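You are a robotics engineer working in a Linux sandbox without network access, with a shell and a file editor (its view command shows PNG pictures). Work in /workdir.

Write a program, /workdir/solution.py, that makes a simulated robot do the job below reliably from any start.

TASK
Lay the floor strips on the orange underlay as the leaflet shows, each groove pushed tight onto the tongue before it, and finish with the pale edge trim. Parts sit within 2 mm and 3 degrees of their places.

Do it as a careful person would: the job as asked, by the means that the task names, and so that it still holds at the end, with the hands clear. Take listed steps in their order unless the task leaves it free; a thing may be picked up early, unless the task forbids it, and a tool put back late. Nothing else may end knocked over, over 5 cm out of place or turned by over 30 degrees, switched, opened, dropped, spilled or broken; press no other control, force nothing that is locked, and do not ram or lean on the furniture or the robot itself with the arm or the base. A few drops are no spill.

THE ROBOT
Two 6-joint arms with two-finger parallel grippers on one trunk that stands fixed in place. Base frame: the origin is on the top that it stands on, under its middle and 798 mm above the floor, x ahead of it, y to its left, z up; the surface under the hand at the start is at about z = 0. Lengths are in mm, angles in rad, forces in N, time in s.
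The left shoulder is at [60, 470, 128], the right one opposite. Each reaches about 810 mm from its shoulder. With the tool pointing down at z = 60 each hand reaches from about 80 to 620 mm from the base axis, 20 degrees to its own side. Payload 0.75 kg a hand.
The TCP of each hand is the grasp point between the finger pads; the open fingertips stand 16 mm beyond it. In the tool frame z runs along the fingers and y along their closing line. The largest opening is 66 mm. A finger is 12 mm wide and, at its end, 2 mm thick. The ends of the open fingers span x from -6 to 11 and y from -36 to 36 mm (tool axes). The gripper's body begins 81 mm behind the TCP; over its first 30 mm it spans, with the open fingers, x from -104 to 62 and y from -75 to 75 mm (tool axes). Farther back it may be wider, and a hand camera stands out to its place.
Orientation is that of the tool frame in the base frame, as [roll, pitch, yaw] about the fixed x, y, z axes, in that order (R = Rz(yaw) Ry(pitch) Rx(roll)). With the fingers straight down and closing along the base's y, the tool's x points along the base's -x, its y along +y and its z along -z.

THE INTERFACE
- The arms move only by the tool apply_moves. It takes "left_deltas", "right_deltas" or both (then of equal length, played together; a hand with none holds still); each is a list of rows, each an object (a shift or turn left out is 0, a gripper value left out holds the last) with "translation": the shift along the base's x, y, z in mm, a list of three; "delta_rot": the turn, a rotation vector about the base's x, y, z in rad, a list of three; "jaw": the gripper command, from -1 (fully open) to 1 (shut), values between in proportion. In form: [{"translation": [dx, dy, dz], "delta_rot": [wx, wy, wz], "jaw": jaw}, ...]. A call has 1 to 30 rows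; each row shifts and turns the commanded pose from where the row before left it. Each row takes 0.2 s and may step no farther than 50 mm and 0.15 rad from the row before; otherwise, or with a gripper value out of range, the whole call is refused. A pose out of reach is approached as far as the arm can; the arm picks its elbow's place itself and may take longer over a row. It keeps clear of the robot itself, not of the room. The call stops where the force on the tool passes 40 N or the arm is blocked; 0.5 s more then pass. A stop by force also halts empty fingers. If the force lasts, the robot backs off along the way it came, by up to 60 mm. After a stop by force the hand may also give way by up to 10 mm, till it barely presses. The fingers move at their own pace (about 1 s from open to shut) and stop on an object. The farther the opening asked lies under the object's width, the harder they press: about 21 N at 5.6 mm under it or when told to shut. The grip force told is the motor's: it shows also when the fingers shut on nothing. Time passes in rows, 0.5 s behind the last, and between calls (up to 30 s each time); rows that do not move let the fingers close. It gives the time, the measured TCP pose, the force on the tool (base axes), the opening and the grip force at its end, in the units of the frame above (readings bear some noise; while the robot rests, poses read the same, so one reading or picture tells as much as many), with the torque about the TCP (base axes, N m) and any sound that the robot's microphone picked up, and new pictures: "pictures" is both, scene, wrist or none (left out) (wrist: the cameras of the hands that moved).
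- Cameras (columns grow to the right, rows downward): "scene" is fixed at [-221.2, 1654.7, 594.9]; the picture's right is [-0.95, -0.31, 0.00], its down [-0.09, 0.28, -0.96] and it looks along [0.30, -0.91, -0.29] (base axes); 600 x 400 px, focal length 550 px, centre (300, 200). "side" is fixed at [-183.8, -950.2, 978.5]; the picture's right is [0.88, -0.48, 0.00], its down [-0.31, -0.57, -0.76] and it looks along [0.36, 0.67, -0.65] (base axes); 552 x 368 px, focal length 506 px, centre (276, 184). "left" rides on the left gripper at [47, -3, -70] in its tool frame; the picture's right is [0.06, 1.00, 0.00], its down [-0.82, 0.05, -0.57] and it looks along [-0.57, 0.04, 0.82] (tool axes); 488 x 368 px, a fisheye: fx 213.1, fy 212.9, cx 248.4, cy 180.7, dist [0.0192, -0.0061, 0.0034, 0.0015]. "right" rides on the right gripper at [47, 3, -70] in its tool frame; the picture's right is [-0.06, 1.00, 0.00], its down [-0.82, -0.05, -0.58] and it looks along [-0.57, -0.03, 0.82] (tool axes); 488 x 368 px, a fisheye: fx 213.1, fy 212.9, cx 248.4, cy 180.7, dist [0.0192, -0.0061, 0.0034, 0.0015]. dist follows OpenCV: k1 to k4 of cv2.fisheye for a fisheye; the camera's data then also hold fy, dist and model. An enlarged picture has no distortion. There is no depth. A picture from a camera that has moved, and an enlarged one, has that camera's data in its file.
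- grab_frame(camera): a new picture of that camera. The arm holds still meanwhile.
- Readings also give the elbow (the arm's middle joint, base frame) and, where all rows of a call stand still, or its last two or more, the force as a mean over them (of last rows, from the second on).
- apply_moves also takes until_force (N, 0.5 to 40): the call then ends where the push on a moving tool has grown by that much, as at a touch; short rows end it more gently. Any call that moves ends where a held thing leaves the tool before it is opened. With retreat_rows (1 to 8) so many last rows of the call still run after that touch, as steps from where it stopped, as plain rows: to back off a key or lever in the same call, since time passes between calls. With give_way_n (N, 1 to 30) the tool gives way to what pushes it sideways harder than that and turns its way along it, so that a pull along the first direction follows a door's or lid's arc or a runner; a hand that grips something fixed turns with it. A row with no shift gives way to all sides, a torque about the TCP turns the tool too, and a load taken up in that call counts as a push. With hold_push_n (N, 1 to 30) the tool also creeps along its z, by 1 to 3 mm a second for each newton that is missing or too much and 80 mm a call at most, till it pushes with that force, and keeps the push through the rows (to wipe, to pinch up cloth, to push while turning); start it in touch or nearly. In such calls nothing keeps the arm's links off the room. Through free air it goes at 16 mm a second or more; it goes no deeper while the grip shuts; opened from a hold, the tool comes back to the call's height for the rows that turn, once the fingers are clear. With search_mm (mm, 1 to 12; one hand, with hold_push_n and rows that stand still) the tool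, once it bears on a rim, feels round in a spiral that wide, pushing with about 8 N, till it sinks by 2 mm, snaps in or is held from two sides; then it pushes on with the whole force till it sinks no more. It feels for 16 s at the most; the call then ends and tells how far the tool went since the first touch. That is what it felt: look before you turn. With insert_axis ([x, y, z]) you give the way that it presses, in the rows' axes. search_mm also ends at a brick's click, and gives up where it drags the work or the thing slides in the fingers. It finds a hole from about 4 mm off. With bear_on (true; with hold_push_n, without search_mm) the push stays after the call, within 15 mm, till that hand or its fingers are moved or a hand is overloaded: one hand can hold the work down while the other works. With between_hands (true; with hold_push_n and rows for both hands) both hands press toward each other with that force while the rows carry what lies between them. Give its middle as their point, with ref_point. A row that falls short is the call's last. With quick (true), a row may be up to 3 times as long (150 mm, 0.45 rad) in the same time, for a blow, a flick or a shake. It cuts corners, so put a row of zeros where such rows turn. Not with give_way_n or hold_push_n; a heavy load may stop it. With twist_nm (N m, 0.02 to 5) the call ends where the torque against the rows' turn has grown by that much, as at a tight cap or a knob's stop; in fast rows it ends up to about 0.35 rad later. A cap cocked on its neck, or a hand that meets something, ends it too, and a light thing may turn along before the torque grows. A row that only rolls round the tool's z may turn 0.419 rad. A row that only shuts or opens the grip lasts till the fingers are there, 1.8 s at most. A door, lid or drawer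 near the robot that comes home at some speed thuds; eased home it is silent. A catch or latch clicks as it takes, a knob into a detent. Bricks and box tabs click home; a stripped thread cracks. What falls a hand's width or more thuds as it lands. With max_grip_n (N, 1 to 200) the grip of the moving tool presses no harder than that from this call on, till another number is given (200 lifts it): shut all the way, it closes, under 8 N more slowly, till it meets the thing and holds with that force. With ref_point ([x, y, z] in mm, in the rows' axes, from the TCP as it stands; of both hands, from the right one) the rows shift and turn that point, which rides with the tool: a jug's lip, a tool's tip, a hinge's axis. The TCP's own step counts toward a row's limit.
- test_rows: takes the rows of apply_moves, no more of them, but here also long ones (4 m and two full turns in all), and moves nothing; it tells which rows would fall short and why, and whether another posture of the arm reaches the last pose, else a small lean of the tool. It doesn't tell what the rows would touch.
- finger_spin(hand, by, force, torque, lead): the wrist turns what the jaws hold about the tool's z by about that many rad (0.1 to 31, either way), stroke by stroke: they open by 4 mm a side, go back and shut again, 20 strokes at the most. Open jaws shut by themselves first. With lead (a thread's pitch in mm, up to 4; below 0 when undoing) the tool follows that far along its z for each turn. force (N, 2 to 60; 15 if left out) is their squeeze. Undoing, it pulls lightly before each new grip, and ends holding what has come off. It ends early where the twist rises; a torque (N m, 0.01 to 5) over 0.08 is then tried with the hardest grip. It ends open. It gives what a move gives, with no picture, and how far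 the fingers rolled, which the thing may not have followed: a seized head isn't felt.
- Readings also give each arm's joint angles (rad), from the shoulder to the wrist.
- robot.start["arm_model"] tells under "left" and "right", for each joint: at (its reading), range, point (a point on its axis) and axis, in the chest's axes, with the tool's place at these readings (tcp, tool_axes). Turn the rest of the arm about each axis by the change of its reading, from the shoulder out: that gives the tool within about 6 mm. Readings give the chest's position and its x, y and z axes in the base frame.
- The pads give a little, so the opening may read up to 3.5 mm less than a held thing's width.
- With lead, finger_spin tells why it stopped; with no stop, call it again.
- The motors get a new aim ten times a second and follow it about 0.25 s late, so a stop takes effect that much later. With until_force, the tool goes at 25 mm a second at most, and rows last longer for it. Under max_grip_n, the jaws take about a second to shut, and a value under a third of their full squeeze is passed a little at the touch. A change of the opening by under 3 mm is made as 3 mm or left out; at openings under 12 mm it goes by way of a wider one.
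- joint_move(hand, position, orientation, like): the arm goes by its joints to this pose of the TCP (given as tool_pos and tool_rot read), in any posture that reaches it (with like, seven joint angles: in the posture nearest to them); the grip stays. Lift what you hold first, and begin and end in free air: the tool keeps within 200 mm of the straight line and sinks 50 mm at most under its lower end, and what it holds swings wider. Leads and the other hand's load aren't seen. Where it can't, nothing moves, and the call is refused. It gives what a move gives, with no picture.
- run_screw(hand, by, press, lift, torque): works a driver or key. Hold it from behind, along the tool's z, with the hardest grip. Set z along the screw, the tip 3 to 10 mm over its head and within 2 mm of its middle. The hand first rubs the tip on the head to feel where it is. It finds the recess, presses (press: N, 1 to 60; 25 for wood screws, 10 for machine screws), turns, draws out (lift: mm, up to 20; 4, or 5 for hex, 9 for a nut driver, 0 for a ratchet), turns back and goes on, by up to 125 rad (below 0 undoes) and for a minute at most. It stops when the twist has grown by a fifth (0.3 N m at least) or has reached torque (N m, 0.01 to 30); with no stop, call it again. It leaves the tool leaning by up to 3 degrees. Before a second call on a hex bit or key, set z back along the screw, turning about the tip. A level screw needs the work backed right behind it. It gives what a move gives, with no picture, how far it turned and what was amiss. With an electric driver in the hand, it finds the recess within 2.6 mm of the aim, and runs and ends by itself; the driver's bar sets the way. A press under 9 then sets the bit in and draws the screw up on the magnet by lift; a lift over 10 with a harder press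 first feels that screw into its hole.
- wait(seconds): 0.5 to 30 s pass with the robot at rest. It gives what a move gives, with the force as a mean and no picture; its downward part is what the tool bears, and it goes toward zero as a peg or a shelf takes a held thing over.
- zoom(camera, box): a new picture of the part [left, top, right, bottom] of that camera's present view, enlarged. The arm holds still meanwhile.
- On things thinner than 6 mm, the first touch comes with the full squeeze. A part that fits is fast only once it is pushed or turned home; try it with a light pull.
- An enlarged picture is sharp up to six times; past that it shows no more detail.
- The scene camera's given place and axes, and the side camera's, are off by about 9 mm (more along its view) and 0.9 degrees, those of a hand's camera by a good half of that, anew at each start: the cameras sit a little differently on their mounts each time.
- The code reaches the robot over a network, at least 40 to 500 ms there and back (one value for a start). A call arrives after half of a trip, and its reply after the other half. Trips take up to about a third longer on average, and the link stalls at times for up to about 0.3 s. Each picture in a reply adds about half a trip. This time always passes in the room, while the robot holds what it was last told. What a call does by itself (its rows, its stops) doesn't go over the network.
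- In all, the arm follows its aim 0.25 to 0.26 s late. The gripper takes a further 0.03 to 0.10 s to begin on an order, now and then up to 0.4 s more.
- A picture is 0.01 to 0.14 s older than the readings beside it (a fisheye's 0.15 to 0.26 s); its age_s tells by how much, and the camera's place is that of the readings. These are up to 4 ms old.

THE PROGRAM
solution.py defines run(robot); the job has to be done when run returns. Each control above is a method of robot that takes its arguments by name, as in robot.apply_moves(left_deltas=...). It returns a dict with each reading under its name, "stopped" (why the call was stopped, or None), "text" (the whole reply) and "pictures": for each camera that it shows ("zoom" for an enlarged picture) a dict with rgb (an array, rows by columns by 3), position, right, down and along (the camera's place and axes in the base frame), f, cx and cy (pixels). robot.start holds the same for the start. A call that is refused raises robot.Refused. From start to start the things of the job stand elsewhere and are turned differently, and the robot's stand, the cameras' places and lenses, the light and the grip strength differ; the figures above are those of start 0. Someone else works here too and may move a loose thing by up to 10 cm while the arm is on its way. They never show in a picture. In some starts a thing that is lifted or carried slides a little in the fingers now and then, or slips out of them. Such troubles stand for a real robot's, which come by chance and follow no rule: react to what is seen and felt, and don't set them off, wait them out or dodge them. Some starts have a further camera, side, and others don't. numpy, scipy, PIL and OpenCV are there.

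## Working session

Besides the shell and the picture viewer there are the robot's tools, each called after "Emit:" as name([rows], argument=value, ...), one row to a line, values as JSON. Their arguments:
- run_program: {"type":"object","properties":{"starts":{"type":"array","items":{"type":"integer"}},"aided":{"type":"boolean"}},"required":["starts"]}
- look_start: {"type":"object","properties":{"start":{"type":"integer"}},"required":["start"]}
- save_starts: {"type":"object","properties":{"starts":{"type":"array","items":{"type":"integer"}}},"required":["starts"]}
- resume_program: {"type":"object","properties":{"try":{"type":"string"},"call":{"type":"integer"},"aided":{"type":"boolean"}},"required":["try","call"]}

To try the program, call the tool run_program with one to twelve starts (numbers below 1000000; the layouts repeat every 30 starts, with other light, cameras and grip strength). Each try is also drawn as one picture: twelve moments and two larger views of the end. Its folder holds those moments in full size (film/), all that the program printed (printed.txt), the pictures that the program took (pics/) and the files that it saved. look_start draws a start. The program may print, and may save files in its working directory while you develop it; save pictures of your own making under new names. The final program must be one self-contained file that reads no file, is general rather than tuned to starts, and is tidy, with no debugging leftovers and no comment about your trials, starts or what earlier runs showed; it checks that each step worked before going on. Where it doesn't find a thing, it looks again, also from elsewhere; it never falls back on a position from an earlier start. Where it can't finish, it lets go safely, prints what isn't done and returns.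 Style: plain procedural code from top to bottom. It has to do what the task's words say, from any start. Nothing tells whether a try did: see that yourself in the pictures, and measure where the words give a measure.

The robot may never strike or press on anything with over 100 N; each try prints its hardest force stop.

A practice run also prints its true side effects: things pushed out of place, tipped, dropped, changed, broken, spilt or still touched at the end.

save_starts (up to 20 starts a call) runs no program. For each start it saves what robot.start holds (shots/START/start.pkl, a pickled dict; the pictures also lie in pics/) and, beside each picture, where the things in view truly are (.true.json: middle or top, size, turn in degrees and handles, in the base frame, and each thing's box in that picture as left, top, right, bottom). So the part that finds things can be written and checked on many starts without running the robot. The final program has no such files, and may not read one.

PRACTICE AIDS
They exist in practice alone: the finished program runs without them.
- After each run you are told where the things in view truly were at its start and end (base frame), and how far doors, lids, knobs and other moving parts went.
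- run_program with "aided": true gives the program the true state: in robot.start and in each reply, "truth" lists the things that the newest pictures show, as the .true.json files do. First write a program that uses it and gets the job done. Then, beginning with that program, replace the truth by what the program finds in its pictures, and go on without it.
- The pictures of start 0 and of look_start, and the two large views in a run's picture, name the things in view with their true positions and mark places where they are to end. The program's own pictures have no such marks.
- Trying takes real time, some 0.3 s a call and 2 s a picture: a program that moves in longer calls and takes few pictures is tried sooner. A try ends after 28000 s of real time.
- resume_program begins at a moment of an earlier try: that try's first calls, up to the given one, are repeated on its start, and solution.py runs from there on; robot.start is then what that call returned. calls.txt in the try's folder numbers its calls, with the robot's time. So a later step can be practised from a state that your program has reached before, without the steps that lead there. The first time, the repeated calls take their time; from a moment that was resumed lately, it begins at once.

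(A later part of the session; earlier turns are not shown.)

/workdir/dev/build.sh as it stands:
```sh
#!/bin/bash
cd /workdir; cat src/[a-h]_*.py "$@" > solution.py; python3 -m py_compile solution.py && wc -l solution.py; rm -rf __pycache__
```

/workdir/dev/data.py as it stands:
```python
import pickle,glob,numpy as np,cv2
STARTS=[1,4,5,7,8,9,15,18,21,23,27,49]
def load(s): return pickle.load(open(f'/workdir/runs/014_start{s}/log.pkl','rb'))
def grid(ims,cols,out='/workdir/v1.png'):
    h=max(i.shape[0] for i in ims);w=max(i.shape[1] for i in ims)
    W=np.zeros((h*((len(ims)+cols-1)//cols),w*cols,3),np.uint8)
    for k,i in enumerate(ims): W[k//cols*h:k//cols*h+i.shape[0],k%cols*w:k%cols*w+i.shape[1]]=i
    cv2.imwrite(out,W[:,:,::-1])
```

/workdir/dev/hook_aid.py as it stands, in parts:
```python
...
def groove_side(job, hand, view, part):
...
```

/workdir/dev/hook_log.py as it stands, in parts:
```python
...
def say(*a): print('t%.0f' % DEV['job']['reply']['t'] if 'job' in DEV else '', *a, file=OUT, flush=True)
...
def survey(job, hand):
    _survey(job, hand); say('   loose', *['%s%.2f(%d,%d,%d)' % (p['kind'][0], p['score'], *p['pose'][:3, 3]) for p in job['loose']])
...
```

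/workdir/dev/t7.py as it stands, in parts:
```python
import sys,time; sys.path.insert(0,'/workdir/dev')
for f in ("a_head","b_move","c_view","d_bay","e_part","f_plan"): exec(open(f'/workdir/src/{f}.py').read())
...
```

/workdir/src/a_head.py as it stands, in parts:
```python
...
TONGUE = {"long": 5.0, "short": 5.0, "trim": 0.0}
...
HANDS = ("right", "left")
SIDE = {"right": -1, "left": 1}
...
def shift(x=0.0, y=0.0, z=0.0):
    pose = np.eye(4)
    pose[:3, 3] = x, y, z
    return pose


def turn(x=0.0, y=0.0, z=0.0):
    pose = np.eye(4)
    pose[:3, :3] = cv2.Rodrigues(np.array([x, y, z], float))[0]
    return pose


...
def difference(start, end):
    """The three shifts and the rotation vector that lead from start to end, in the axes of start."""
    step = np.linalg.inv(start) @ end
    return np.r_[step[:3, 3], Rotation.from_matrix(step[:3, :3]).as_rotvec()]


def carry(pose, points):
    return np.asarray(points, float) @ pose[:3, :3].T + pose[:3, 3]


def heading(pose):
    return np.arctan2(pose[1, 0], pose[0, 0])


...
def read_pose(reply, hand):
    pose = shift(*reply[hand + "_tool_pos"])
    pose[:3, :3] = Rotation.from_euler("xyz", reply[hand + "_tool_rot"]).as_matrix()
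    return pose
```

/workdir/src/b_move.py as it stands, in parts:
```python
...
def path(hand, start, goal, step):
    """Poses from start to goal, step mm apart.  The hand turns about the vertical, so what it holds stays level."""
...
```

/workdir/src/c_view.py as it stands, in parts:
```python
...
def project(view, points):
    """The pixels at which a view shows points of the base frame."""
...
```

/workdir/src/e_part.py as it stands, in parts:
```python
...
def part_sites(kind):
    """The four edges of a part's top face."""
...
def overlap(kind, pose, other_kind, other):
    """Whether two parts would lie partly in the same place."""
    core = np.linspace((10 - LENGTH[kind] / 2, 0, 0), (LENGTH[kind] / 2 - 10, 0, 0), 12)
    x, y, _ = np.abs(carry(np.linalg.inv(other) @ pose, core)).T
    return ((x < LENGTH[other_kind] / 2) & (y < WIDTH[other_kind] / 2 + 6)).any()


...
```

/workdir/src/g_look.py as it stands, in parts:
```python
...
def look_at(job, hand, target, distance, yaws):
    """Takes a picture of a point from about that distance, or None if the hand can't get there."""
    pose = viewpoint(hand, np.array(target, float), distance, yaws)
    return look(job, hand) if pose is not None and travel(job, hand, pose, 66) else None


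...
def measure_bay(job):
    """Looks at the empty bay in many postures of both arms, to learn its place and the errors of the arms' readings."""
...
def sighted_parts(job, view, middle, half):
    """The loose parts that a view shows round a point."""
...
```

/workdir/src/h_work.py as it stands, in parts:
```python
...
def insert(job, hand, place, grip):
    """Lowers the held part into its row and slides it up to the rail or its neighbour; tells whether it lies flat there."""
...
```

```bash
cd /workdir && cat > dev/lg.py <<'EOF'
import sys,time,pickle,glob; sys.path.insert(0,'/workdir/dev')
from data import grid
for f in sorted(glob.glob('/workdir/src/[a-h]_*.py')): exec(open(f).read())
np.set_printoptions(precision=2,suppress=True,linewidth=200)
def six(d): return np.array(d)*[1,1,1,57.3,57.3,57.3]
def log(run): return pickle.load(open(f'/workdir/runs/{run}/log.pkl','rb'))
def V(e):
    v=dict(e['view']);v['picture']=dict(v['picture'],rgb=cv2.imdecode(v['picture']['rgb'],1));v['clear']=cv2.imdecode(v['clear'],0)
    v['image']=cv2.GaussianBlur(v['picture']['rgb'].astype(np.float32),(0,0),.7);return v
def show(v,items=(),k=1,gain=None,txt=''):
    im=v['picture']['rgb'].copy()
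    if gain: im=np.clip(255*(im/255.)**gain,0,255).astype(np.uint8)
    im[v['clear']==0]=im[v['clear']==0]*.7+[0,0,50]
    if k!=1: im=cv2.resize(im,None,fx=k,fy=k,interpolation=cv2.INTER_CUBIC)
    for pose,sites,col in items:
        for q in project(v,carry(pose,sites[:,:3])): cv2.circle(im,(int((q[0]+.5)*k*16),int((q[1]+.5)*k*16)),20,col,-1,cv2.LINE_AA,4)
    cv2.putText(im,txt,(4,14),0,.5,(255,255,255));return im
EOF
cat > dev/t8.py <<'EOF'
from lg import *
L=log('015_start2');ims=[]
for e in [e for e in L if e['tag']=='hover'][:6]:
    v=V(e);S=part_sites(e['kind']);ims.append(show(v,[(e['guess'],S,(255,0,0)),(e['pose'],S,(0,255,255))],1.3,txt='t%.0f'%e['t']))
    print(e['t'],e['hand'],six(difference(np.eye(4),np.linalg.inv(v['tool'])@v['camera']@np.linalg.inv(v['mount']))))
grid(ims,3)
EOF
cd dev && python3 t8.py
```

```text
87.2 right [ 1.56  1.15 -0.63  0.25  0.28 -0.04]
124.7 right [ 1.56  1.15 -0.63  0.25  0.28 -0.04]
150.2 left [ 3.87 -5.94 -0.38  0.59  0.33  0.11]
205.9 right [ 1.56  1.15 -0.63  0.25  0.28 -0.04]
238.1 right [ 1.56  1.15 -0.63  0.25  0.28 -0.04]
257.7 right [ 1.56  1.15 -0.63  0.25  0.28 -0.04]
```

View /workdir/v1.png

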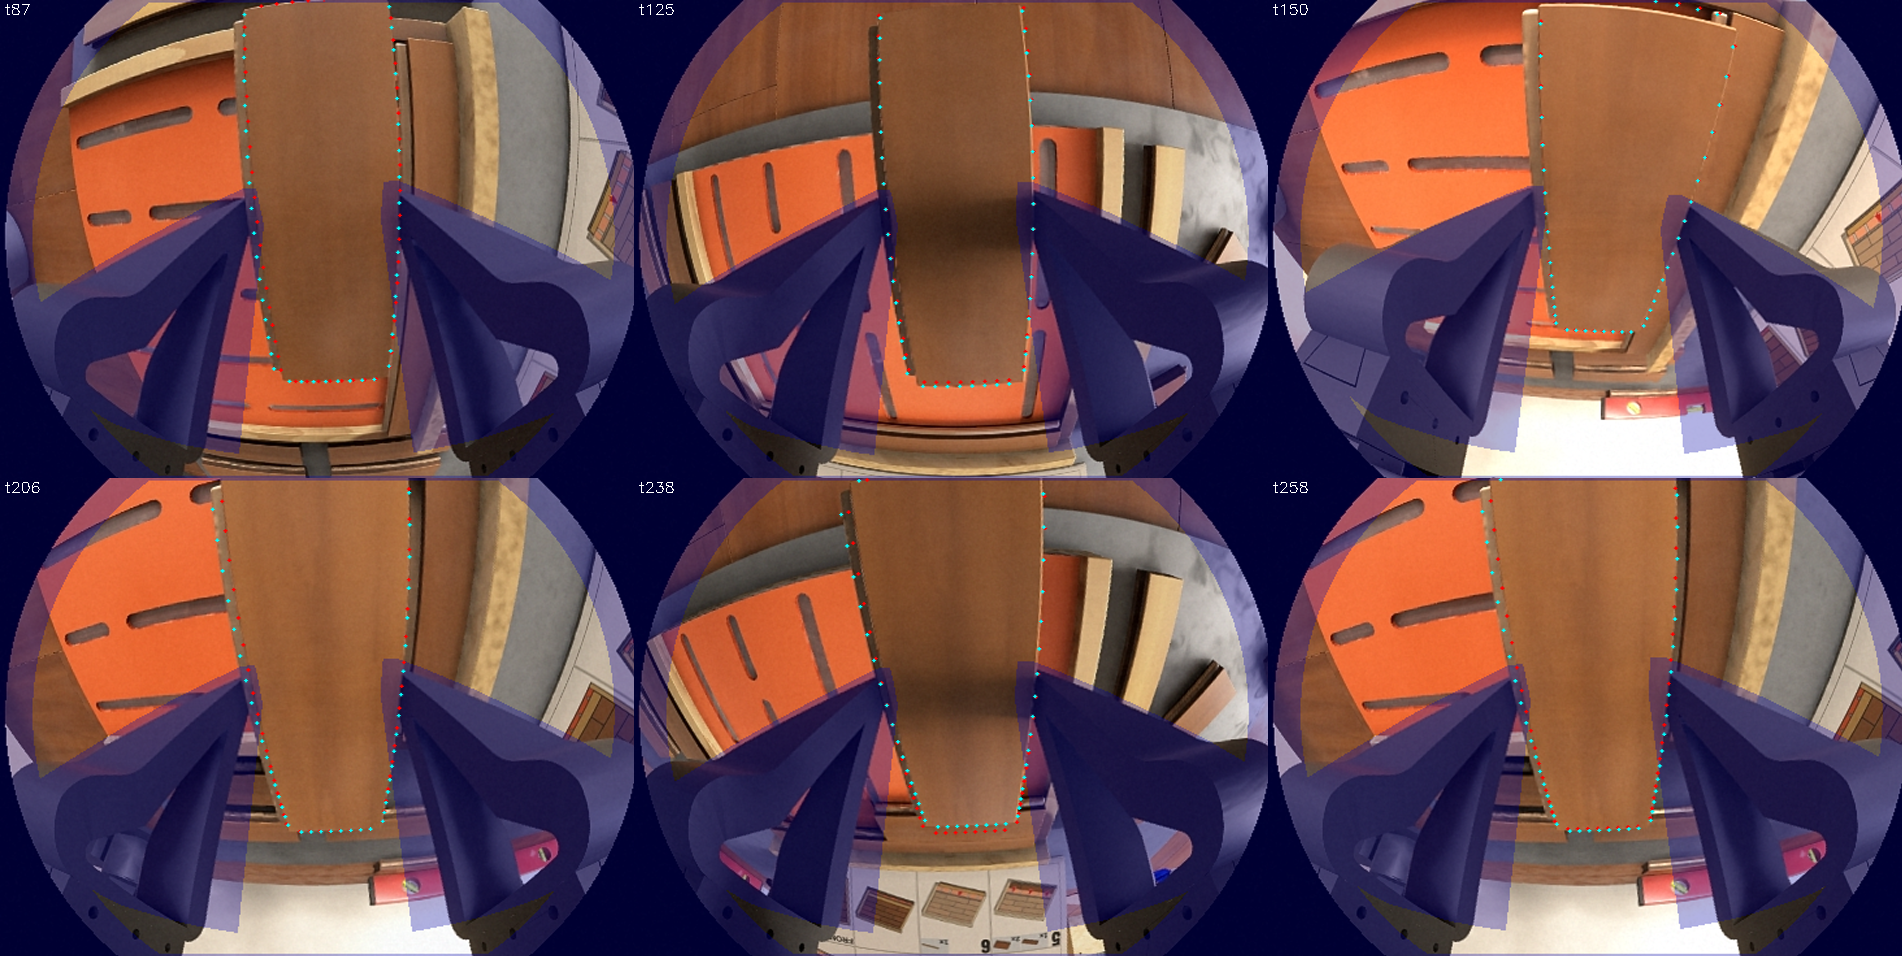

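```bash
cd /workdir && grep -v '^t[0-9]*       \. ' runs/015_start4/out.txt | cut -c1-150 | sed 's/{long \[[^]]*\]}//; s/{short \[[^]]*\]}//' | grep -v ' plan \| bay \| rest ' | head -120
```

```text
t4  find_bay right 87.00 (330 0) -> ({ } [354.4 -3.0 37.5 y-6]) #4
t25  find_bay left 87.00 [388.2 -25.5] -> ({ } [367.6 -12.5 41.8 y-7]) #17
t41 measure_bay -> True #27
t50 survey left -> None #33
t50    loose s1.00(480,391,22) s1.00(493,244,24) s0.97(369,438,20) s0.92(295,255,22) t0.81(365,175,22)
t57 survey right -> None #40
t57    loose s1.00(480,391,22) s1.00(493,244,24) s0.97(369,438,20) s0.92(295,255,22) t0.81(365,175,22) l1.00(290,-249,25) l1.00(486,-472,22) l0.93(459
t62  examine  -> True #43
t65      fit [-1.2 -0.2  0.7  0.   0.5  0.1] 1.00
t69  pick right  [-2.4 -2.5 2.4 y-0] -> [-1.8 -2.5 -0.0 y-0] #49
t75      fit [ 0.7 -0.4  0.3 -0.   0.3  0.1] 0.81
t75  hover right long [-1.8 -2.5 -0.0 y-0] [-64.0 51.5 17.5 y0] -> ({ } [-2.5 -2.1 -0.3 y-0]) #52
t82  insert right  [-2.5 -2.1 -0.3 y-0] -> True #59
t86      fit [ 0.9 -0.9  3.4 -0.1  0.8 -0.2] 1.00
t86  lies_in_row right  {long [303.6 45.2 50.4 y-5]} -> True #63
t104  push_home right  {long [303.6 45.2 50.4 y-5]} -> True #77
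t104 lay  -> True #77
t108  examine  -> True #80
t112      fit [-0.5  0.7  0.8 -1.2  1.1  0.3] 0.37
t112  pick right  [-38.4 -2.5 1.7 y180] -> None #83
t117  examine  -> True #87
t121      fit [ 1.8 -0.1 -1.7 -0.3 -1.8  0.7] 0.37
t121  pick right  [-38.4 -2.5 1.7 y180] -> None #90
t128  examine  -> True #94
t132      fit [ 0.4 -0.1 -0.5  0.6  0.5  0.1] 1.00
t135  pick right  [0.0 -2.5 2.0 y-0] -> [0.6 -2.5 0.6 y-0] #99
t142      fit [ 1.5 -0.4 -0.1 -0.2  0.8 -0.2] 0.76
t142  hover right long [0.6 -2.5 0.6 y-0] [-40.0 0.0 15.0 y0] -> ({ } [-0.8 -2.1 0.7 y0]) #102
t156      fit [-0.3  1.   1.6  0.   0.4 -0.1] 0.86
t160  pick left  [-2.4 -2.5 2.4 y180] -> [-4.1 -2.5 0.9 y180] #114
t163      fit [ 3.6 -2.1  1.6  0.   2.1  0.8] 0.33
t163  hover left long [-4.1 -2.5 0.9 y180] [76.0 51.5 23.8 y0] -> ({ } [-4.1 -2.5 0.9 y180]) #117
t170  insert left  [-4.1 -2.5 0.9 y180] -> True #124
t174      fit [0.3 3.2 0.6 0.3 0.6 0.3] 1.00
t174  lies_in_row left  {long [443.4 37.4 47.6 y-4]} -> True #128
t188  push_home left  {long [443.4 37.4 47.6 y-4]} -> True #142
t188 lay  -> True #142
t191  examine  -> True #145
t199      fit [-0.2 -1.2 -0.7 -0.6  0.6  0. ] 1.00
t202  pick left  [-0.0 -2.5 2.0 y180] -> [0.2 -2.5 0.4 y180] #150
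t208      fit [-1.6 -0.8  1.5 -0.3 -1.9  0.3] 0.74
t208  hover left short [0.2 -2.5 0.4 y180] [-99.0 6.5 17.5 y0] -> ({ } [1.8 -1.7 -1.2 y180]) #153
t234  insert left  [1.8 -1.7 -1.2 y180] -> True #179
t237      fit [-0.6  0.1  2.6  0.8  1.2 -0. ] 1.00
t237  lies_in_row left  {short [265.2 3.6 49.6 y-5]} -> True #183
t253  push_home left  {short [265.2 3.6 49.6 y-5]} -> True #198
t253 lay  -> True #198
t258  examine  -> True #202
t261      fit [-0.9 -0.   2.9  0.1  2.9  0.8] 0.55
t266  pick right  [-2.4 -2.5 2.4 y180] -> None #208
t271  examine  -> True #212
t274      fit [-2.9 -0.7  0.3  0.3 -1.4  0.4] 0.74
t279  pick right  [-32.4 -2.5 2.4 y180] -> None #218
t286  examine  -> True #222
t293      fit [-0.2  0.1 -0.2 -0.3  1.   0.2] 0.86
t297  pick right  [-0.0 -2.5 2.0 y180] -> [-0.4 -2.5 -0.3 y180] #228
t305      fit [-2.3 -0.6  2.6 -0.4  0.3  0.1] 0.80
t305  hover right long [-0.4 -2.5 -0.3 y180] [6.0 6.5 20.0 y0] -> ({ } [1.9 -1.9 -2.8 y180]) #231
t332  insert right  [1.9 -1.9 -2.8 y180] -> False #259
t337      fit [-0.9  0.2  0.3  0.9  1.8 -0.3] 0.80
t337  hover right long [1.9 -1.9 -2.8 y180] [-80.0 -90.0 15.0 y90] -> ({ } [2.9 -2.1 -3.0 y-180]) #262
t346      fit [ 2.4  1.1  1.9  0.2  0.3 -0.6] 0.94
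t349  pick right  [-2.4 -2.5 2.4 y180] -> [-1.5 -2.5 0.9 y180] #272
t354      fit [ 1.3 -0.4  1.3  0.4  1.6  1.2] 0.76
t354  hover right long [-1.5 -2.5 0.9 y180] [6.0 6.5 20.0 y0] -> ({ } [-2.8 -2.1 -0.5 y179]) #275
t360  insert right  [-2.8 -2.1 -0.5 y179] -> True #281
t364      fit [-0.1  0.2  1.4 -0.2  0.4 -0.8] 0.99
t364  lies_in_row right  {long [368.8 -2.6 48.4 y-5]} -> True #285
t378  push_home right  {long [368.8 -2.6 48.4 y-5]} -> True #299
t378 lay  -> True #299
t383  examine  -> True #303
t387      fit [-1.9 -1.3 -0.8 -1.3 -1.3 -0.4] 1.00
t390  pick left  [-6.7 -2.5 2.2 y180] -> [-6.4 -2.5 0.9 y180] #308
t394      fit [ 0.4 -0.8  0.1 -0.2 -0.6 -0.1] 0.81
t394  hover left short [-6.4 -2.5 0.9 y180] [111.0 6.5 23.8 y0] -> ({ } [-6.7 -1.7 0.9 y180]) #311
t401  insert left  [-6.7 -1.7 0.9 y180] -> True #318
t405      fit [1.  3.5 0.6 0.7 1.1 0.2] 1.00
t405  lies_in_row left  {short [472.7 -10.4 47.6 y-4]} -> True #322
t423  push_home left  {short [472.7 -10.4 47.6 y-4]} -> True #337
t423 lay  -> True #337
t427  examine  -> True #340
t430      fit [-5.6 -0.7  6.  -0.3  0.9  0.2] 0.85
t434  pick right  [-0.0 -2.5 2.0 y180] -> None #346
t439  examine  -> True #350
t442      fit [-3.3 -1.   0.2 -0.6 -1.7  0.5] 0.67
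t447  pick right  [-32.4 -2.5 2.4 y180] -> None #356
t450  examine  -> True #360
t453      fit [ 3.1 -1.2 -1.3 -0.5 -0.4  1. ] 0.82
t458  pick right  [-0.0 -2.5 2.0 y180] -> None #366
t463  examine  -> True #370
t466      fit [ 0.  -0.4  0.3  0.5  0.   0.3] 0.86
t469  pick right  [-0.0 -2.5 2.0 y180] -> [0.3 -2.5 -0.1 y180] #375
t474      fit [ 2.9 -0.2  1.8 -0.2  1.7  0.7] 0.56
t474  hover right long [0.3 -2.5 -0.1 y180] [-64.0 -38.5 17.5 y0] -> ({ } [-2.6 -2.2 -2.0 y179]) #378
t493  insert right  [-2.6 -2.2 -2.0 y179] -> False #396
t498      fit [-4.7 -0.4  1.5 -0.2  2.1 -0.5] 0.80
t498  hover right long [-2.6 -2.2 -2.0 y179] [-80.0 -90.0 15.0 y90] -> ({ } [2.3 -1.8 -3.4 y180]) #399
t506      fit [-1.8  0.5  2.  -0.4  0.2 -0.5] 0.70
t510  pick right  [-0.0 -2.5 2.0 y180] -> [-0.1 -2.5 1.4 y180] #409
t515      fit [-0.9 -0.8  3.8 -0.  -0.3  0.1] 0.74
t515  hover right long [-0.1 -2.5 1.4 y180] [-64.0 -38.5 17.5 y0] -> ({ } [0.8 -1.7 -2.4 y180]) #412
t539  insert right  [0.8 -1.7 -2.4 y180] -> False #436
t544      fit [-2.5  0.3  0.7  0.1  2.1  0.1] 0.80
t544  hover right long [0.8 -1.7 -2.4 y180] [-80.0 -90.0 15.0 y90] -> ({ } [3.4 -2.0 -3.0 y180]) #439
t552      fit [ 0.7  1.   1.4  0.3  0.  -0.1] 0.93
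t556  pick right  [-0.0 -2.5 2.0 y180] -> [-0.7 -2.5 2.1 y180] #449
t560      fit [ 0.3 -0.7  4.5 -0.3 -0.2  0.3] 0.81
t560  hover right long [-0.7 -2.5 2.1 y180] [-64.0 -38.5 17.5 y0] -> ({ } [-1.0 -1.8 -2.3 y180]) #452
t584  insert right  [-1.0 -1.8 -2.3 y180] -> False #476
t589      fit [-3.1  0.3  0.1 -0.1  2.  -0.2] 0.80
t589  hover right long [-1.0 -1.8 -2.3 y180] [-80.0 -90.0 15.0 y90] -> ({ } [2.2 -2.1 -2.4 y180]) #479
t598      fit [ 0.3  0.9  1.3  0.6  0.1 -0.2] 0.85
t601  pick right  [-0.0 -2.5 2.0 y180] -> [-1.5 -2.5 0.6 y180] #489
t606      fit [ 5.8 -0.   2.5 -0.1  2.3  0.8] 0.63
t606  hover right long [-1.5 -2.5 0.6 y180] [-64.0 -38.5 17.5 y0] -> ({ } [-7.2 -2.4 -2.2 y179]) #492
t625  insert right  [-7.2 -2.4 -2.2 y179] -> False #509
t629  hover right long [-7.2 -2.4 -2.2 y179] [-80.0 -90.0 15.0 y90] -> None #511
t633  examine  -> True #516
t636      fit [ 1.4  0.3 -2.3  0.5 -1.   0.1] 0.70
t641  pick right  [-0.0 -2.5 2.0 y180] -> None #523
```

```bash
cd /workdir && cat > dev/t8.py <<'EOF'
from lg import *
L=log('015_start4');ims=[]
for e in [e for e in L if e['tag']=='pick' and round(e['t']) in (112,121,261,274,430,442,453)]+[e for e in L if e['tag']=='hover' and round(e['t']) in (163,208)]:
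    v=V(e);S=part_sites(e['kind']);ims.append(show(v,[(e['guess'],S,(255,0,0)),(e['pose'],S,(0,255,255))],1.2,.7,txt='t%.0f'%e['t']))
grid(ims,3)
EOF
cd dev && python3 t8.py; awk '$1 ~ /^t(26[0-6]|27[4-9]|43[0-4])$/' ../runs/015_start4/out.txt | cut -c1-170; grep -n STOP ../runs/015_*/out.txt | head
```

```text
t261       . r f [ 289.9 -471.5   54. ] err [ 1.5 -0.9  1.2] [ 0.1  0.1 -0.2] F [0.3 0.2 3.2] op 61.9
t261      fit [-0.9 -0.   2.9  0.1  2.9  0.8] 0.55
t263       . r f [ 290.  -472.5   29.8] err [ 0.6 -1.3  0.3] [ 0.2 -0.1 -0. ] F [ 0.1 -1.6  2.9] op 61.9
t266  pick right {long [287.8 -468.5 24.9 y81]} [-2.4 -2.5 2.4 y180] -> None #208
t274       . r f [ 316.9 -245.4   65.5] err [-2.6 -1.3 -0.5] [-0.  -0.3 -0.3] F [0.6 0.2 2.2] op 61.9
t274      fit [-2.9 -0.7  0.3  0.3 -1.4  0.4] 0.74
t275       . r f [ 319.9 -244.6   38.4] err [ 0.1  1.8 -1. ] [-0.1 -0.1  0.2] F [-4.1 -3.9  0.5] op 61.9
t279  pick right {long [285.1 -247.5 32.2 y179]} [-32.4 -2.5 2.4 y180] -> None #218
t430       . r f [ 294.5 -470.5   53.5] err [0.  0.8 0.3] [ 0.2 -0.  -0.3] F [ 1.9 -0.4  2.9] op 61.9
t430      fit [-5.6 -0.7  6.  -0.3  0.9  0.2] 0.85
t431       . r f [ 294.6 -476.8   31.9] err [-0.7  1.2  0.5] [-0.2 -0.2  0.1] F [0.7 0.  3.9] op 61.9
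t434  pick right {long [292.0 -470.0 24.6 y83]} [-0.0 -2.5 2.0 y180] -> None #346
../runs/015_start2/out.txt:199:t360    STOP stopped in row 10 (right hand): the held thing left the tool; the commanded pose is now the measured one []
../runs/015_start2/out.txt:275:t495    STOP stopped in row 27 (right hand): the held thing left the tool; the commanded pose is now the measured one []
../runs/015_start2/out.txt:330:t619    STOP stopped in row 7 (right hand): the held thing left the tool; the commanded pose is now the measured one []
```

View /workdir/v1.png

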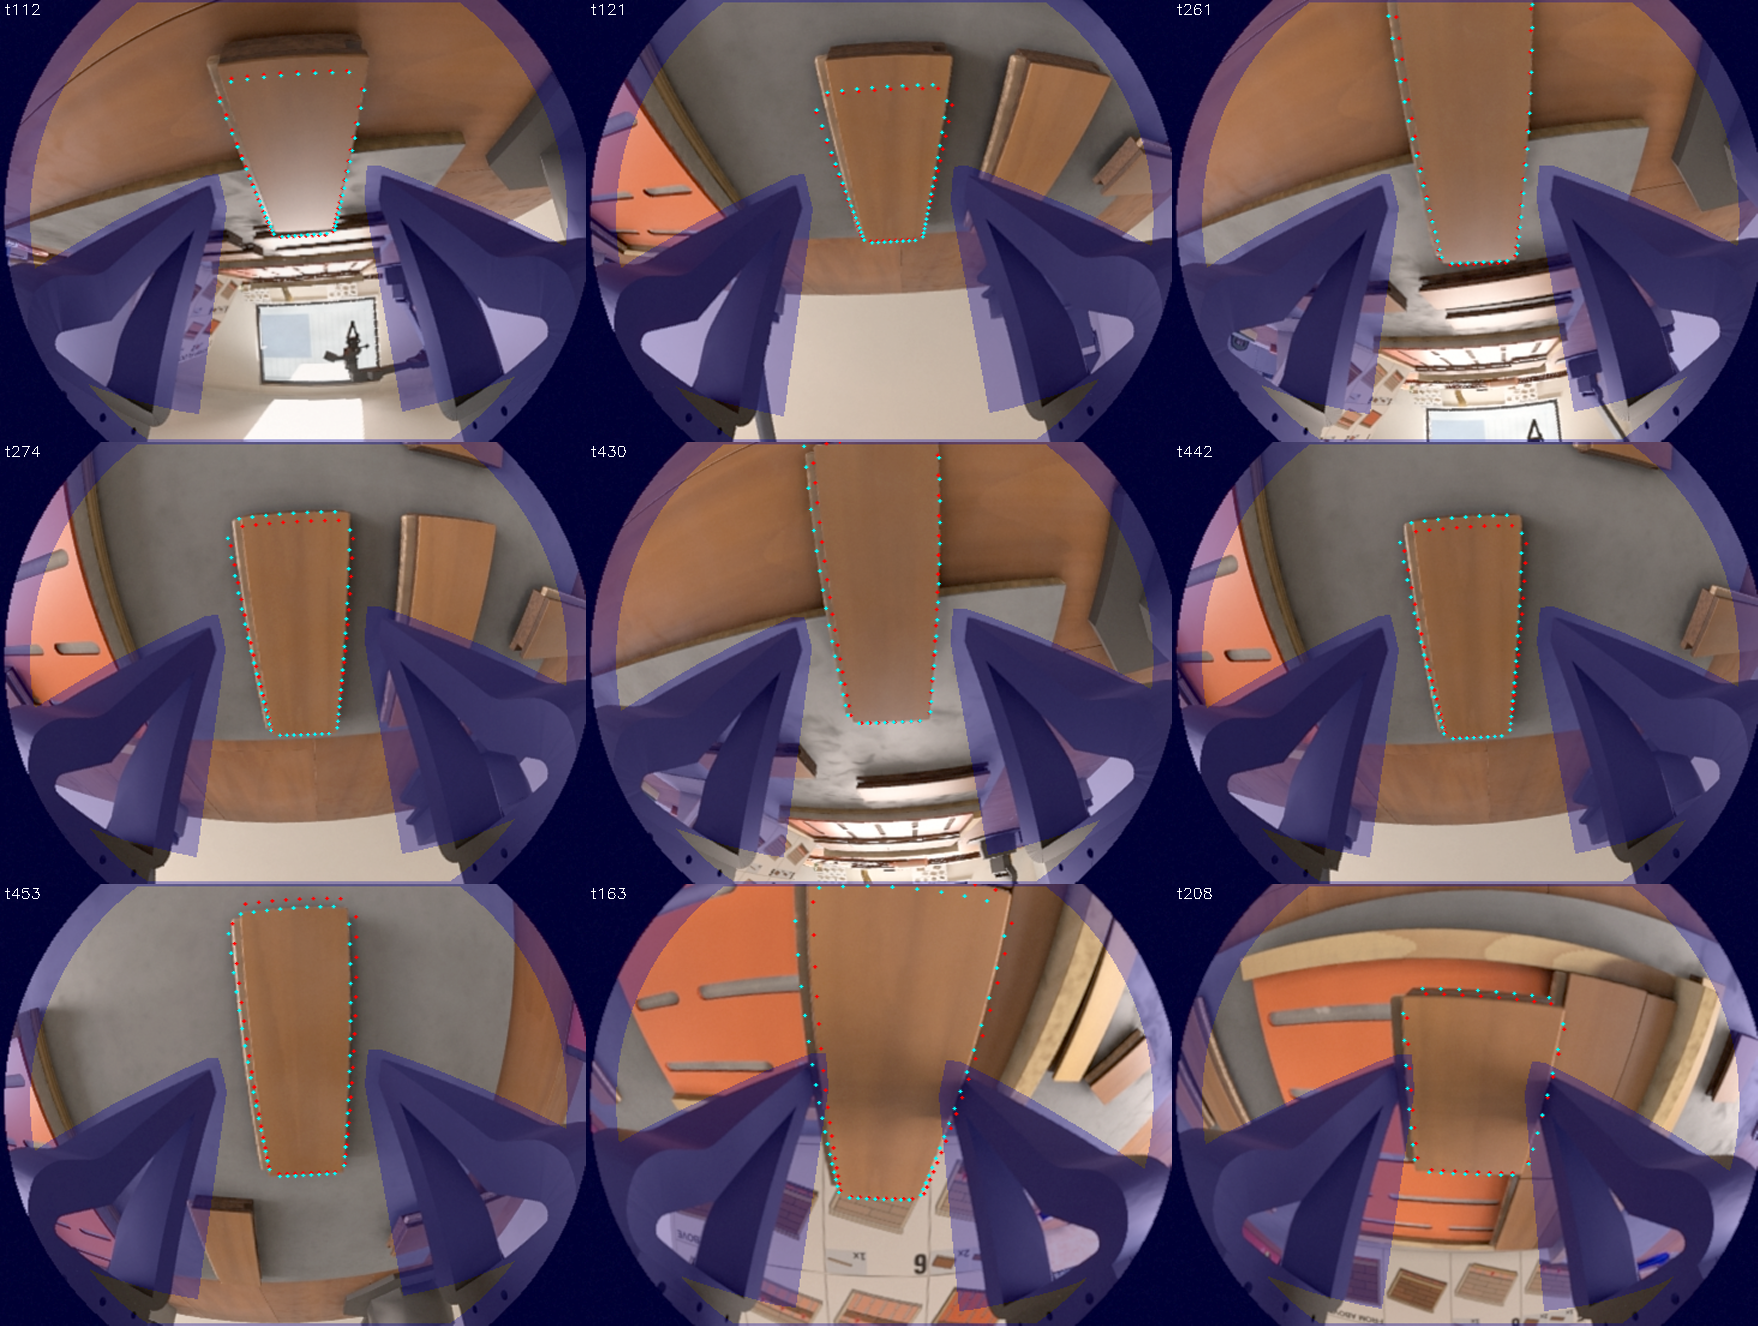

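```bash
cd /workdir && cat > dev/t9.py <<'EOF'
from lg import *
ims=[]
for r in ('015_start4','015_start2'):
    L=log(r)
    E=[e for e in L if e['tag']=='tongue'][:7]+[e for e in L if e['tag']=='seamzoom'][:2]
    for e in E:
        v=V(e);ims.append(cv2.resize(show(v,[],1,.7,txt='%s t%.0f %s'%(r,e['t'],v['picture']['rgb'].shape)),(320,320),interpolation=cv2.INTER_AREA))
    print([ (e['view']['picture']['f'],V(e)['image'].shape) for e in E[:3]])
grid(ims,6)
EOF
cd dev && python3 t9.py
```

```text
[(740.0, (488, 488, 3)), (706.9, (488, 488, 3)), (670.4, (488, 488, 3))]
[(703.8, (488, 488, 3)), (734.0, (488, 488, 3)), (714.9, (488, 488, 3))]
```

View /workdir/v1.png

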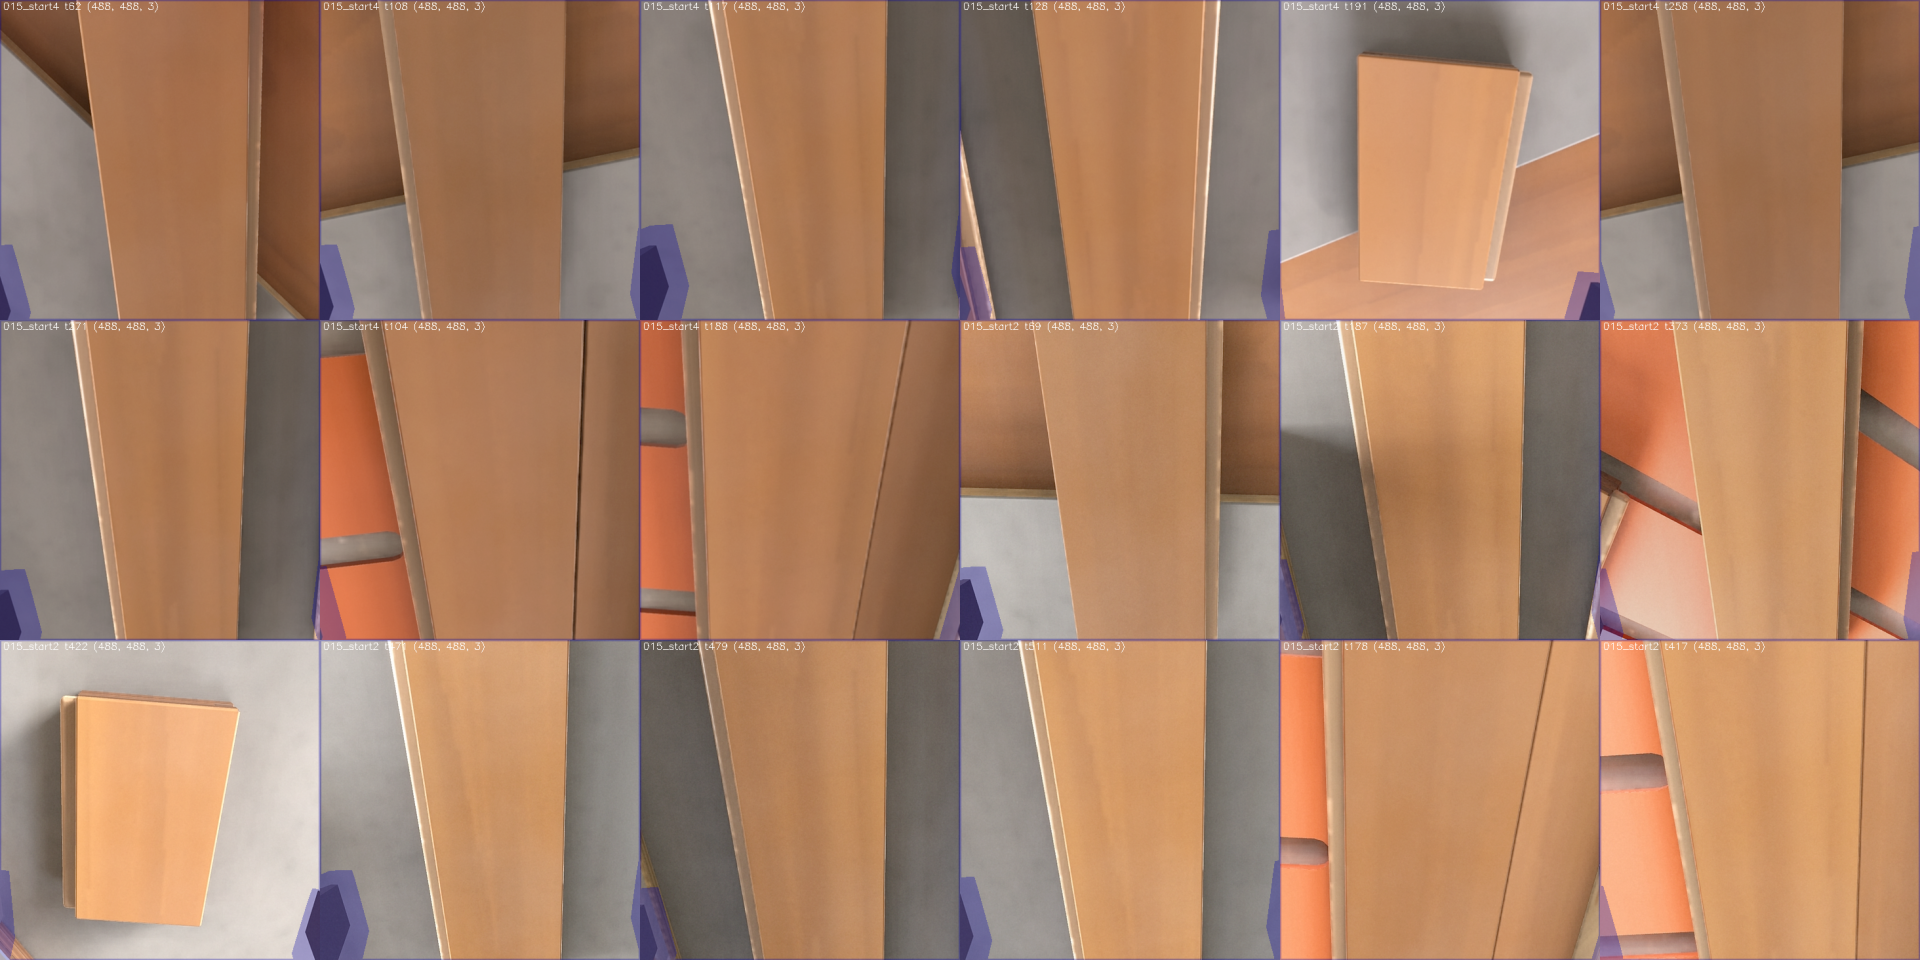

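```bash
cd /workdir && grep -v '^t[0-9]*       \. ' runs/015_start2/out.txt | awk '{t=substr($1,2)+0} t>=335 && t<=720' | cut -c1-170 | sed 's/{long \[[^]]* 15.0 y0\]}//; s/{short \[[^]]* 15.0 y0\]}//' | grep -v ' plan \| bay \| rest ' | head -70; python3 - <<'EOF'
import sys; sys.path.insert(0,'dev')
from lg import *
L=log('015_start2');ims=[]
for t0 in (360,495,619):
    E=[e for e in L if e['t']>=t0 and e['tag'] in ('examine','survey')][:2]
    for e in E:
        ims.append(show(V(e),[],1,.8,txt='t%.0f'%e['t']))
    print(t0,[(t['name'][:5],t['centre'],t['yaw'],t['tilt']) for t in E[0]['truth'] if 'strip' in t['name'] and abs(t['centre'][1]+30)<200])
grid(ims,3)
EOF
```

```text
t336  insert right  [-5.4 -2.1 0.4 y179] -> False #235
t341      fit [ 0.5 -0.2 -0.3 -0.2 -0.6 -0.5] 0.77
t341  hover right long [-5.4 -2.1 0.4 y179] [-80.0 -90.0 15.0 y90] -> ({ } [-5.9 -1.9 0.8 y180]) #238
t352      fit [ 1.8  0.6  1.8 -0.2  0.5 -0.9] 0.93
t356  pick right {long [264.3 51.2 47.0 y-1]} [-0.0 -2.5 2.0 y180] -> [-0.5 -2.5 -1.1 y180] #248
t360    STOP stopped in row 10 (right hand): the held thing left the tool; the commanded pose is now the measured one []
t360  hover right long [-0.5 -2.5 -1.1 y180] [76.0 51.5 23.8 y0] -> None #250
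t373  examine {long [353.8 -50.8 48.1 y-58]} -> True #258
t381      fit [-0.   0.2 -0.3 -0.   0.3  0.1] 0.97
t385  pick right {long [353.8 -50.8 48.1 y-58]} [-0.0 -2.5 2.0 y180] -> [-0.1 -2.5 2.0 y180] #263
t388      fit [ 0.6  0.1  0.4  0.2  0.6 -0. ] 0.81
t388  hover right long [-0.1 -2.5 2.0 y180] [76.0 51.5 23.8 y0] -> ({ } [-0.7 -2.6 1.6 y-180]) #266
t397  insert right  [-0.7 -2.6 1.6 y-180] -> True #273
t401      fit [-0.3  0.8  0.4  0.1 -0.7  0.3] 0.78
t401  lies_in_row right  {long [403.4 -99.5 47.4 y-91]} -> True #277
t417  push_home right  {long [403.4 -99.5 47.4 y-91]} -> True #291
t417 lay  -> True #291
t422  examine {short [330.6 257.8 22.1 y-35]} -> True #295
t426      fit [-0.2 -0.3  0.4 -0.1  0.2 -0. ] 1.00
t431  pick left {short [330.6 257.8 22.1 y-35]} [-0.0 -2.5 2.0 y180] -> [-2.6 -2.5 3.7 y180] #301
t435      fit [1.2 0.4 0.  0.3 0.5 0.1] 0.85
t435  hover left short [-2.6 -2.5 3.7 y180] [-99.0 6.5 17.5 y0] -> ({ } [-3.8 -2.9 3.6 y180]) #304
t443  insert left  [-3.8 -2.9 3.6 y180] -> True #310
t447      fit [ 0.4 -2.3 -0.4 -0.5 -0.6 -0.1] 1.00
t447  lies_in_row left  {short [357.2 75.9 46.6 y-91]} -> True #314
t462  push_home left  {short [357.2 75.9 46.6 y-91]} -> True #327
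t462 lay  -> True #327
t471  examine {long [457.2 -328.0 30.6 y178]} -> True #331
t475      fit [ 0.8 -1.8  0.4 -0.2 -0.1 -2.2] 0.25
t475  pick right {long [457.2 -328.0 30.6 y178]} [-0.0 -2.5 2.0 y180] -> None #334
t479  examine {long [289.0 -246.2 26.9 y177]} -> True #338
t482      fit [ 0.5 -0.1 -0.3  0.4 -0.   0.1] 0.87
t486  pick right {long [289.0 -246.2 26.9 y177]} [-0.0 -2.5 2.0 y180] -> [-0.6 -2.5 0.8 y180] #343
t495    STOP stopped in row 27 (right hand): the held thing left the tool; the commanded pose is now the measured one []
t495  hover right long [-0.6 -2.5 0.8 y180] [6.0 6.5 20.0 y0] -> None #345
t500  examine {long [338.7 -90.7 47.0 y-17]} -> False #350
t504  examine {long [525.0 -476.5 25.5 y173]} -> False #352
t511  examine {long [288.4 -326.7 27.9 y-180]} -> True #355
t515      fit [ 1.7 -0.5  2.1  0.5  2.9  0.8] 0.89
t520  pick right {long [288.4 -326.7 27.9 y-180]} [-0.0 -2.5 2.0 y180] -> [-0.1 -2.5 -0.1 y180] #361
t530      fit [ 0.6 -0.5 -0.8  0.7 -0.9  0.3] 0.72
t530  hover right long [-0.1 -2.5 -0.1 y180] [6.0 6.5 20.0 y0] -> ({ } [-0.6 -2.0 0.7 y180]) #365
t544  insert right  [-0.6 -2.0 0.7 y180] -> False #374
t548      fit [-4.3 -0.7  0.1 -0.  -7.7  0.6] 0.23
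t548  hover right long [-0.6 -2.0 0.7 y180] [-80.0 -90.0 15.0 y90] -> ({ } [-0.6 -2.0 0.7 y180]) #377
t561  examine {long [266.1 47.6 48.0 y-0]} -> True #385
t569      fit [-1.4  0.   0.6  0.1 -0.2  0. ] 0.87
t573  pick right {long [266.1 47.6 48.0 y-0]} [-0.0 -2.5 2.0 y180] -> [0.8 -2.5 -3.4 y180] #391
t578      fit [ 0.5  0.2  0.1 -0.2 -0.3  0.3] 0.80
t578  hover right long [0.8 -2.5 -3.4 y180] [6.0 6.5 20.0 y0] -> ({ } [0.3 -2.7 -3.5 y180]) #394
t591  insert right  [0.3 -2.7 -3.5 y180] -> False #403
t596      fit [-0.8 -0.7 -0.2 -0.   1.   0.2] 0.21
t596  hover right long [0.3 -2.7 -3.5 y180] [-80.0 -90.0 15.0 y90] -> ({ } [0.3 -2.7 -3.5 y180]) #406
t611      fit [-0.4 -0.6  1.4 -0.1 -0.  -0.9] 0.97
t615  pick right {long [262.7 52.2 47.0 y-1]} [0.0 -2.5 2.0 y-0] -> [-0.0 -2.5 -0.7 y-0] #416
t619    STOP stopped in row 7 (right hand): the held thing left the tool; the commanded pose is now the measured one []
t619  hover right long [-0.0 -2.5 -0.7 y-0] [6.0 6.5 20.0 y0] -> None #418
t634  examine {long [300.2 25.4 48.0 y-32]} -> True #426
t644      fit [-1.  -1.3 -0.6  0.6  0.  -0.1] 1.00
t649  pick right {long [300.2 25.4 48.0 y-32]} [0.0 -2.5 2.0 y-0] -> [-1.6 -2.5 -2.0 y-0] #433
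t653      fit [-4.8 -0.4  0.1 -0.1 -1.   0.1] 0.77
t653  hover right long [-1.6 -2.5 -2.0 y-0] [6.0 6.5 20.0 y0] -> ({ } [3.2 -2.1 -2.1 y-0]) #436
t666  insert right  [3.2 -2.1 -2.1 y-0] -> False #445
t671      fit [-2.8 -0.2 -0.6 -0.1 -3.4 -0.2] 0.33
t671  hover right long [3.2 -2.1 -2.1 y-0] [-80.0 -90.0 15.0 y90] -> ({ } [3.2 -2.1 -2.1 y-0]) #448
t682      fit [ 5.3  0.7  1.2 -0.1 -0.  -1.7] 0.85
t686  pick right {long [264.8 51.8 47.0 y-1]} [0.0 -2.5 2.0 y-0] -> [0.1 -2.5 -0.3 y-0] #458
t691      fit [-2.   0.4 -1.1  0.2  0.6 -0.2] 0.82
t691  hover right long [0.1 -2.5 -0.3 y-0] [6.0 6.5 20.0 y0] -> ({ } [2.1 -2.9 0.8 y0]) #461
t704  insert right  [2.1 -2.9 0.8 y0] -> False #470
360 [('long ', [418.0, 42.0, 40.0], 0.0, 0), ('long ', [352.0, -51.0, 40.0], 33.0, 0)]
495 [('long ', [332.0, -107.0, 47.0], 83.0, 6), ('short', [373.0, 75.0, 40.0], 0.0, 0), ('long ', [418.0, 42.0, 40.0], 0.0, 0), ('long ', [419.0, -98.0, 40.0], 0.0, 0)]
619 [('long ', [330.0, -116.0, 47.0], 88.0, 6), ('long ', [297.0, 24.0, 40.0], 59.0, 0), ('short', [374.0, 75.0, 40.0], 0.0, 0), ('long ', [419.0, 42.0, 40.0], 0.0, 0), ('long ', [419.0, -98.0, 40.0], 0.0, 0)]
```

View /workdir/v1.png

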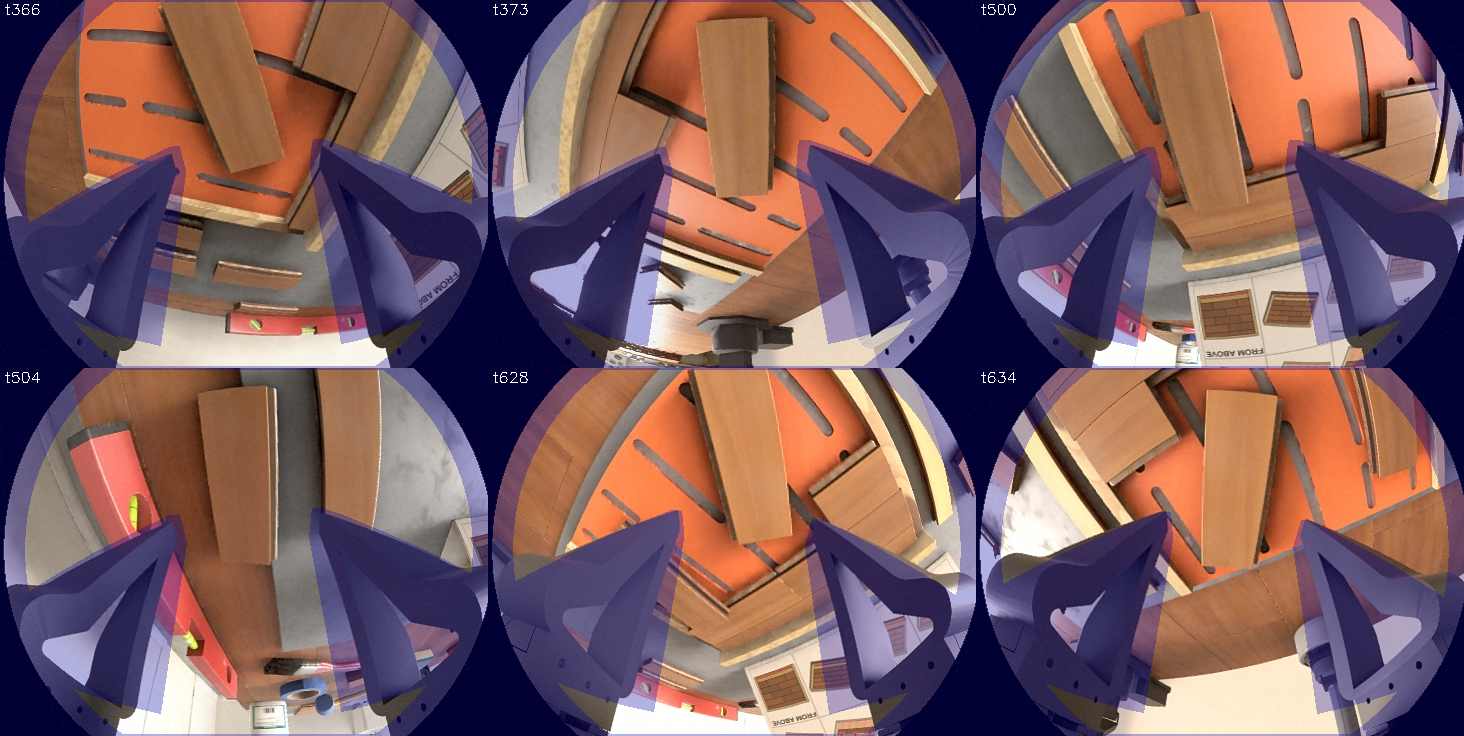

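```bash
cd /workdir && cat > dev/hook_data.py <<'EOF'
def _run(robot):
    job = {"robot": robot, "reply": robot.start, "bay": None, "loose": [], "laid": [], "arms": {}}
    for hand in HANDS:
        job["arms"][hand] = {"hand": hand, "offsets": np.zeros(6), "mount_error": np.eye(4), "lead": np.zeros((2, 6)), "surveys": 0,
                             "command": read_pose(robot.start, hand), "goal": read_pose(robot.start, hand), "known": False, "parked": False}
    if not measure_bay(job): return
    T = {(t['name'], tuple(t['centre'])): t for t in robot.start['truth']}
    for hand in HANDS[::-1]:
        survey(job, hand)
        DEV['stack'] = ['examine']
        P = [t for t in T.values() if ('strip' in t['name'] or 'trim' in t['name']) and (t['centre'][1] - job['bay'][1, 3]) * SIDE[hand] > 0]
        for k, t in enumerate(P):
            kind = 'trim' if 'trim' in t['name'] else t['name'].split()[0]
            pose = shift(*t['centre']) @ turn(z=np.radians(t['yaw'] - 90)) @ shift(0, TONGUE[kind] / 2, 7.5)
            yaw = heading(pose) + np.pi * (k % 2)
            view = look_at(job, hand, pose[:3, 3], 120 if kind == 'trim' else 75, [yaw, yaw + np.pi])
            if view is None: say('no view', t); continue
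            LOG[-1].update(target=t)
            f = [e for e in sighted_parts(job, view, pose[:2, 3], 200) if e[1] == kind and overlap(kind, pose, *e[1:])]
            if not f: say('missed', t)
            n = len(LOG)
            groove_side(job, hand, view, dict(kind=kind, pose=f[0][2] if f else pose))
            for e in LOG[n:]: e['target'] = t
        DEV['stack'] = []
EOF
dev/build.sh dev/hook_log.py dev/hook_aid.py dev/hook_data.py
```

```text
1139 solution.py
```

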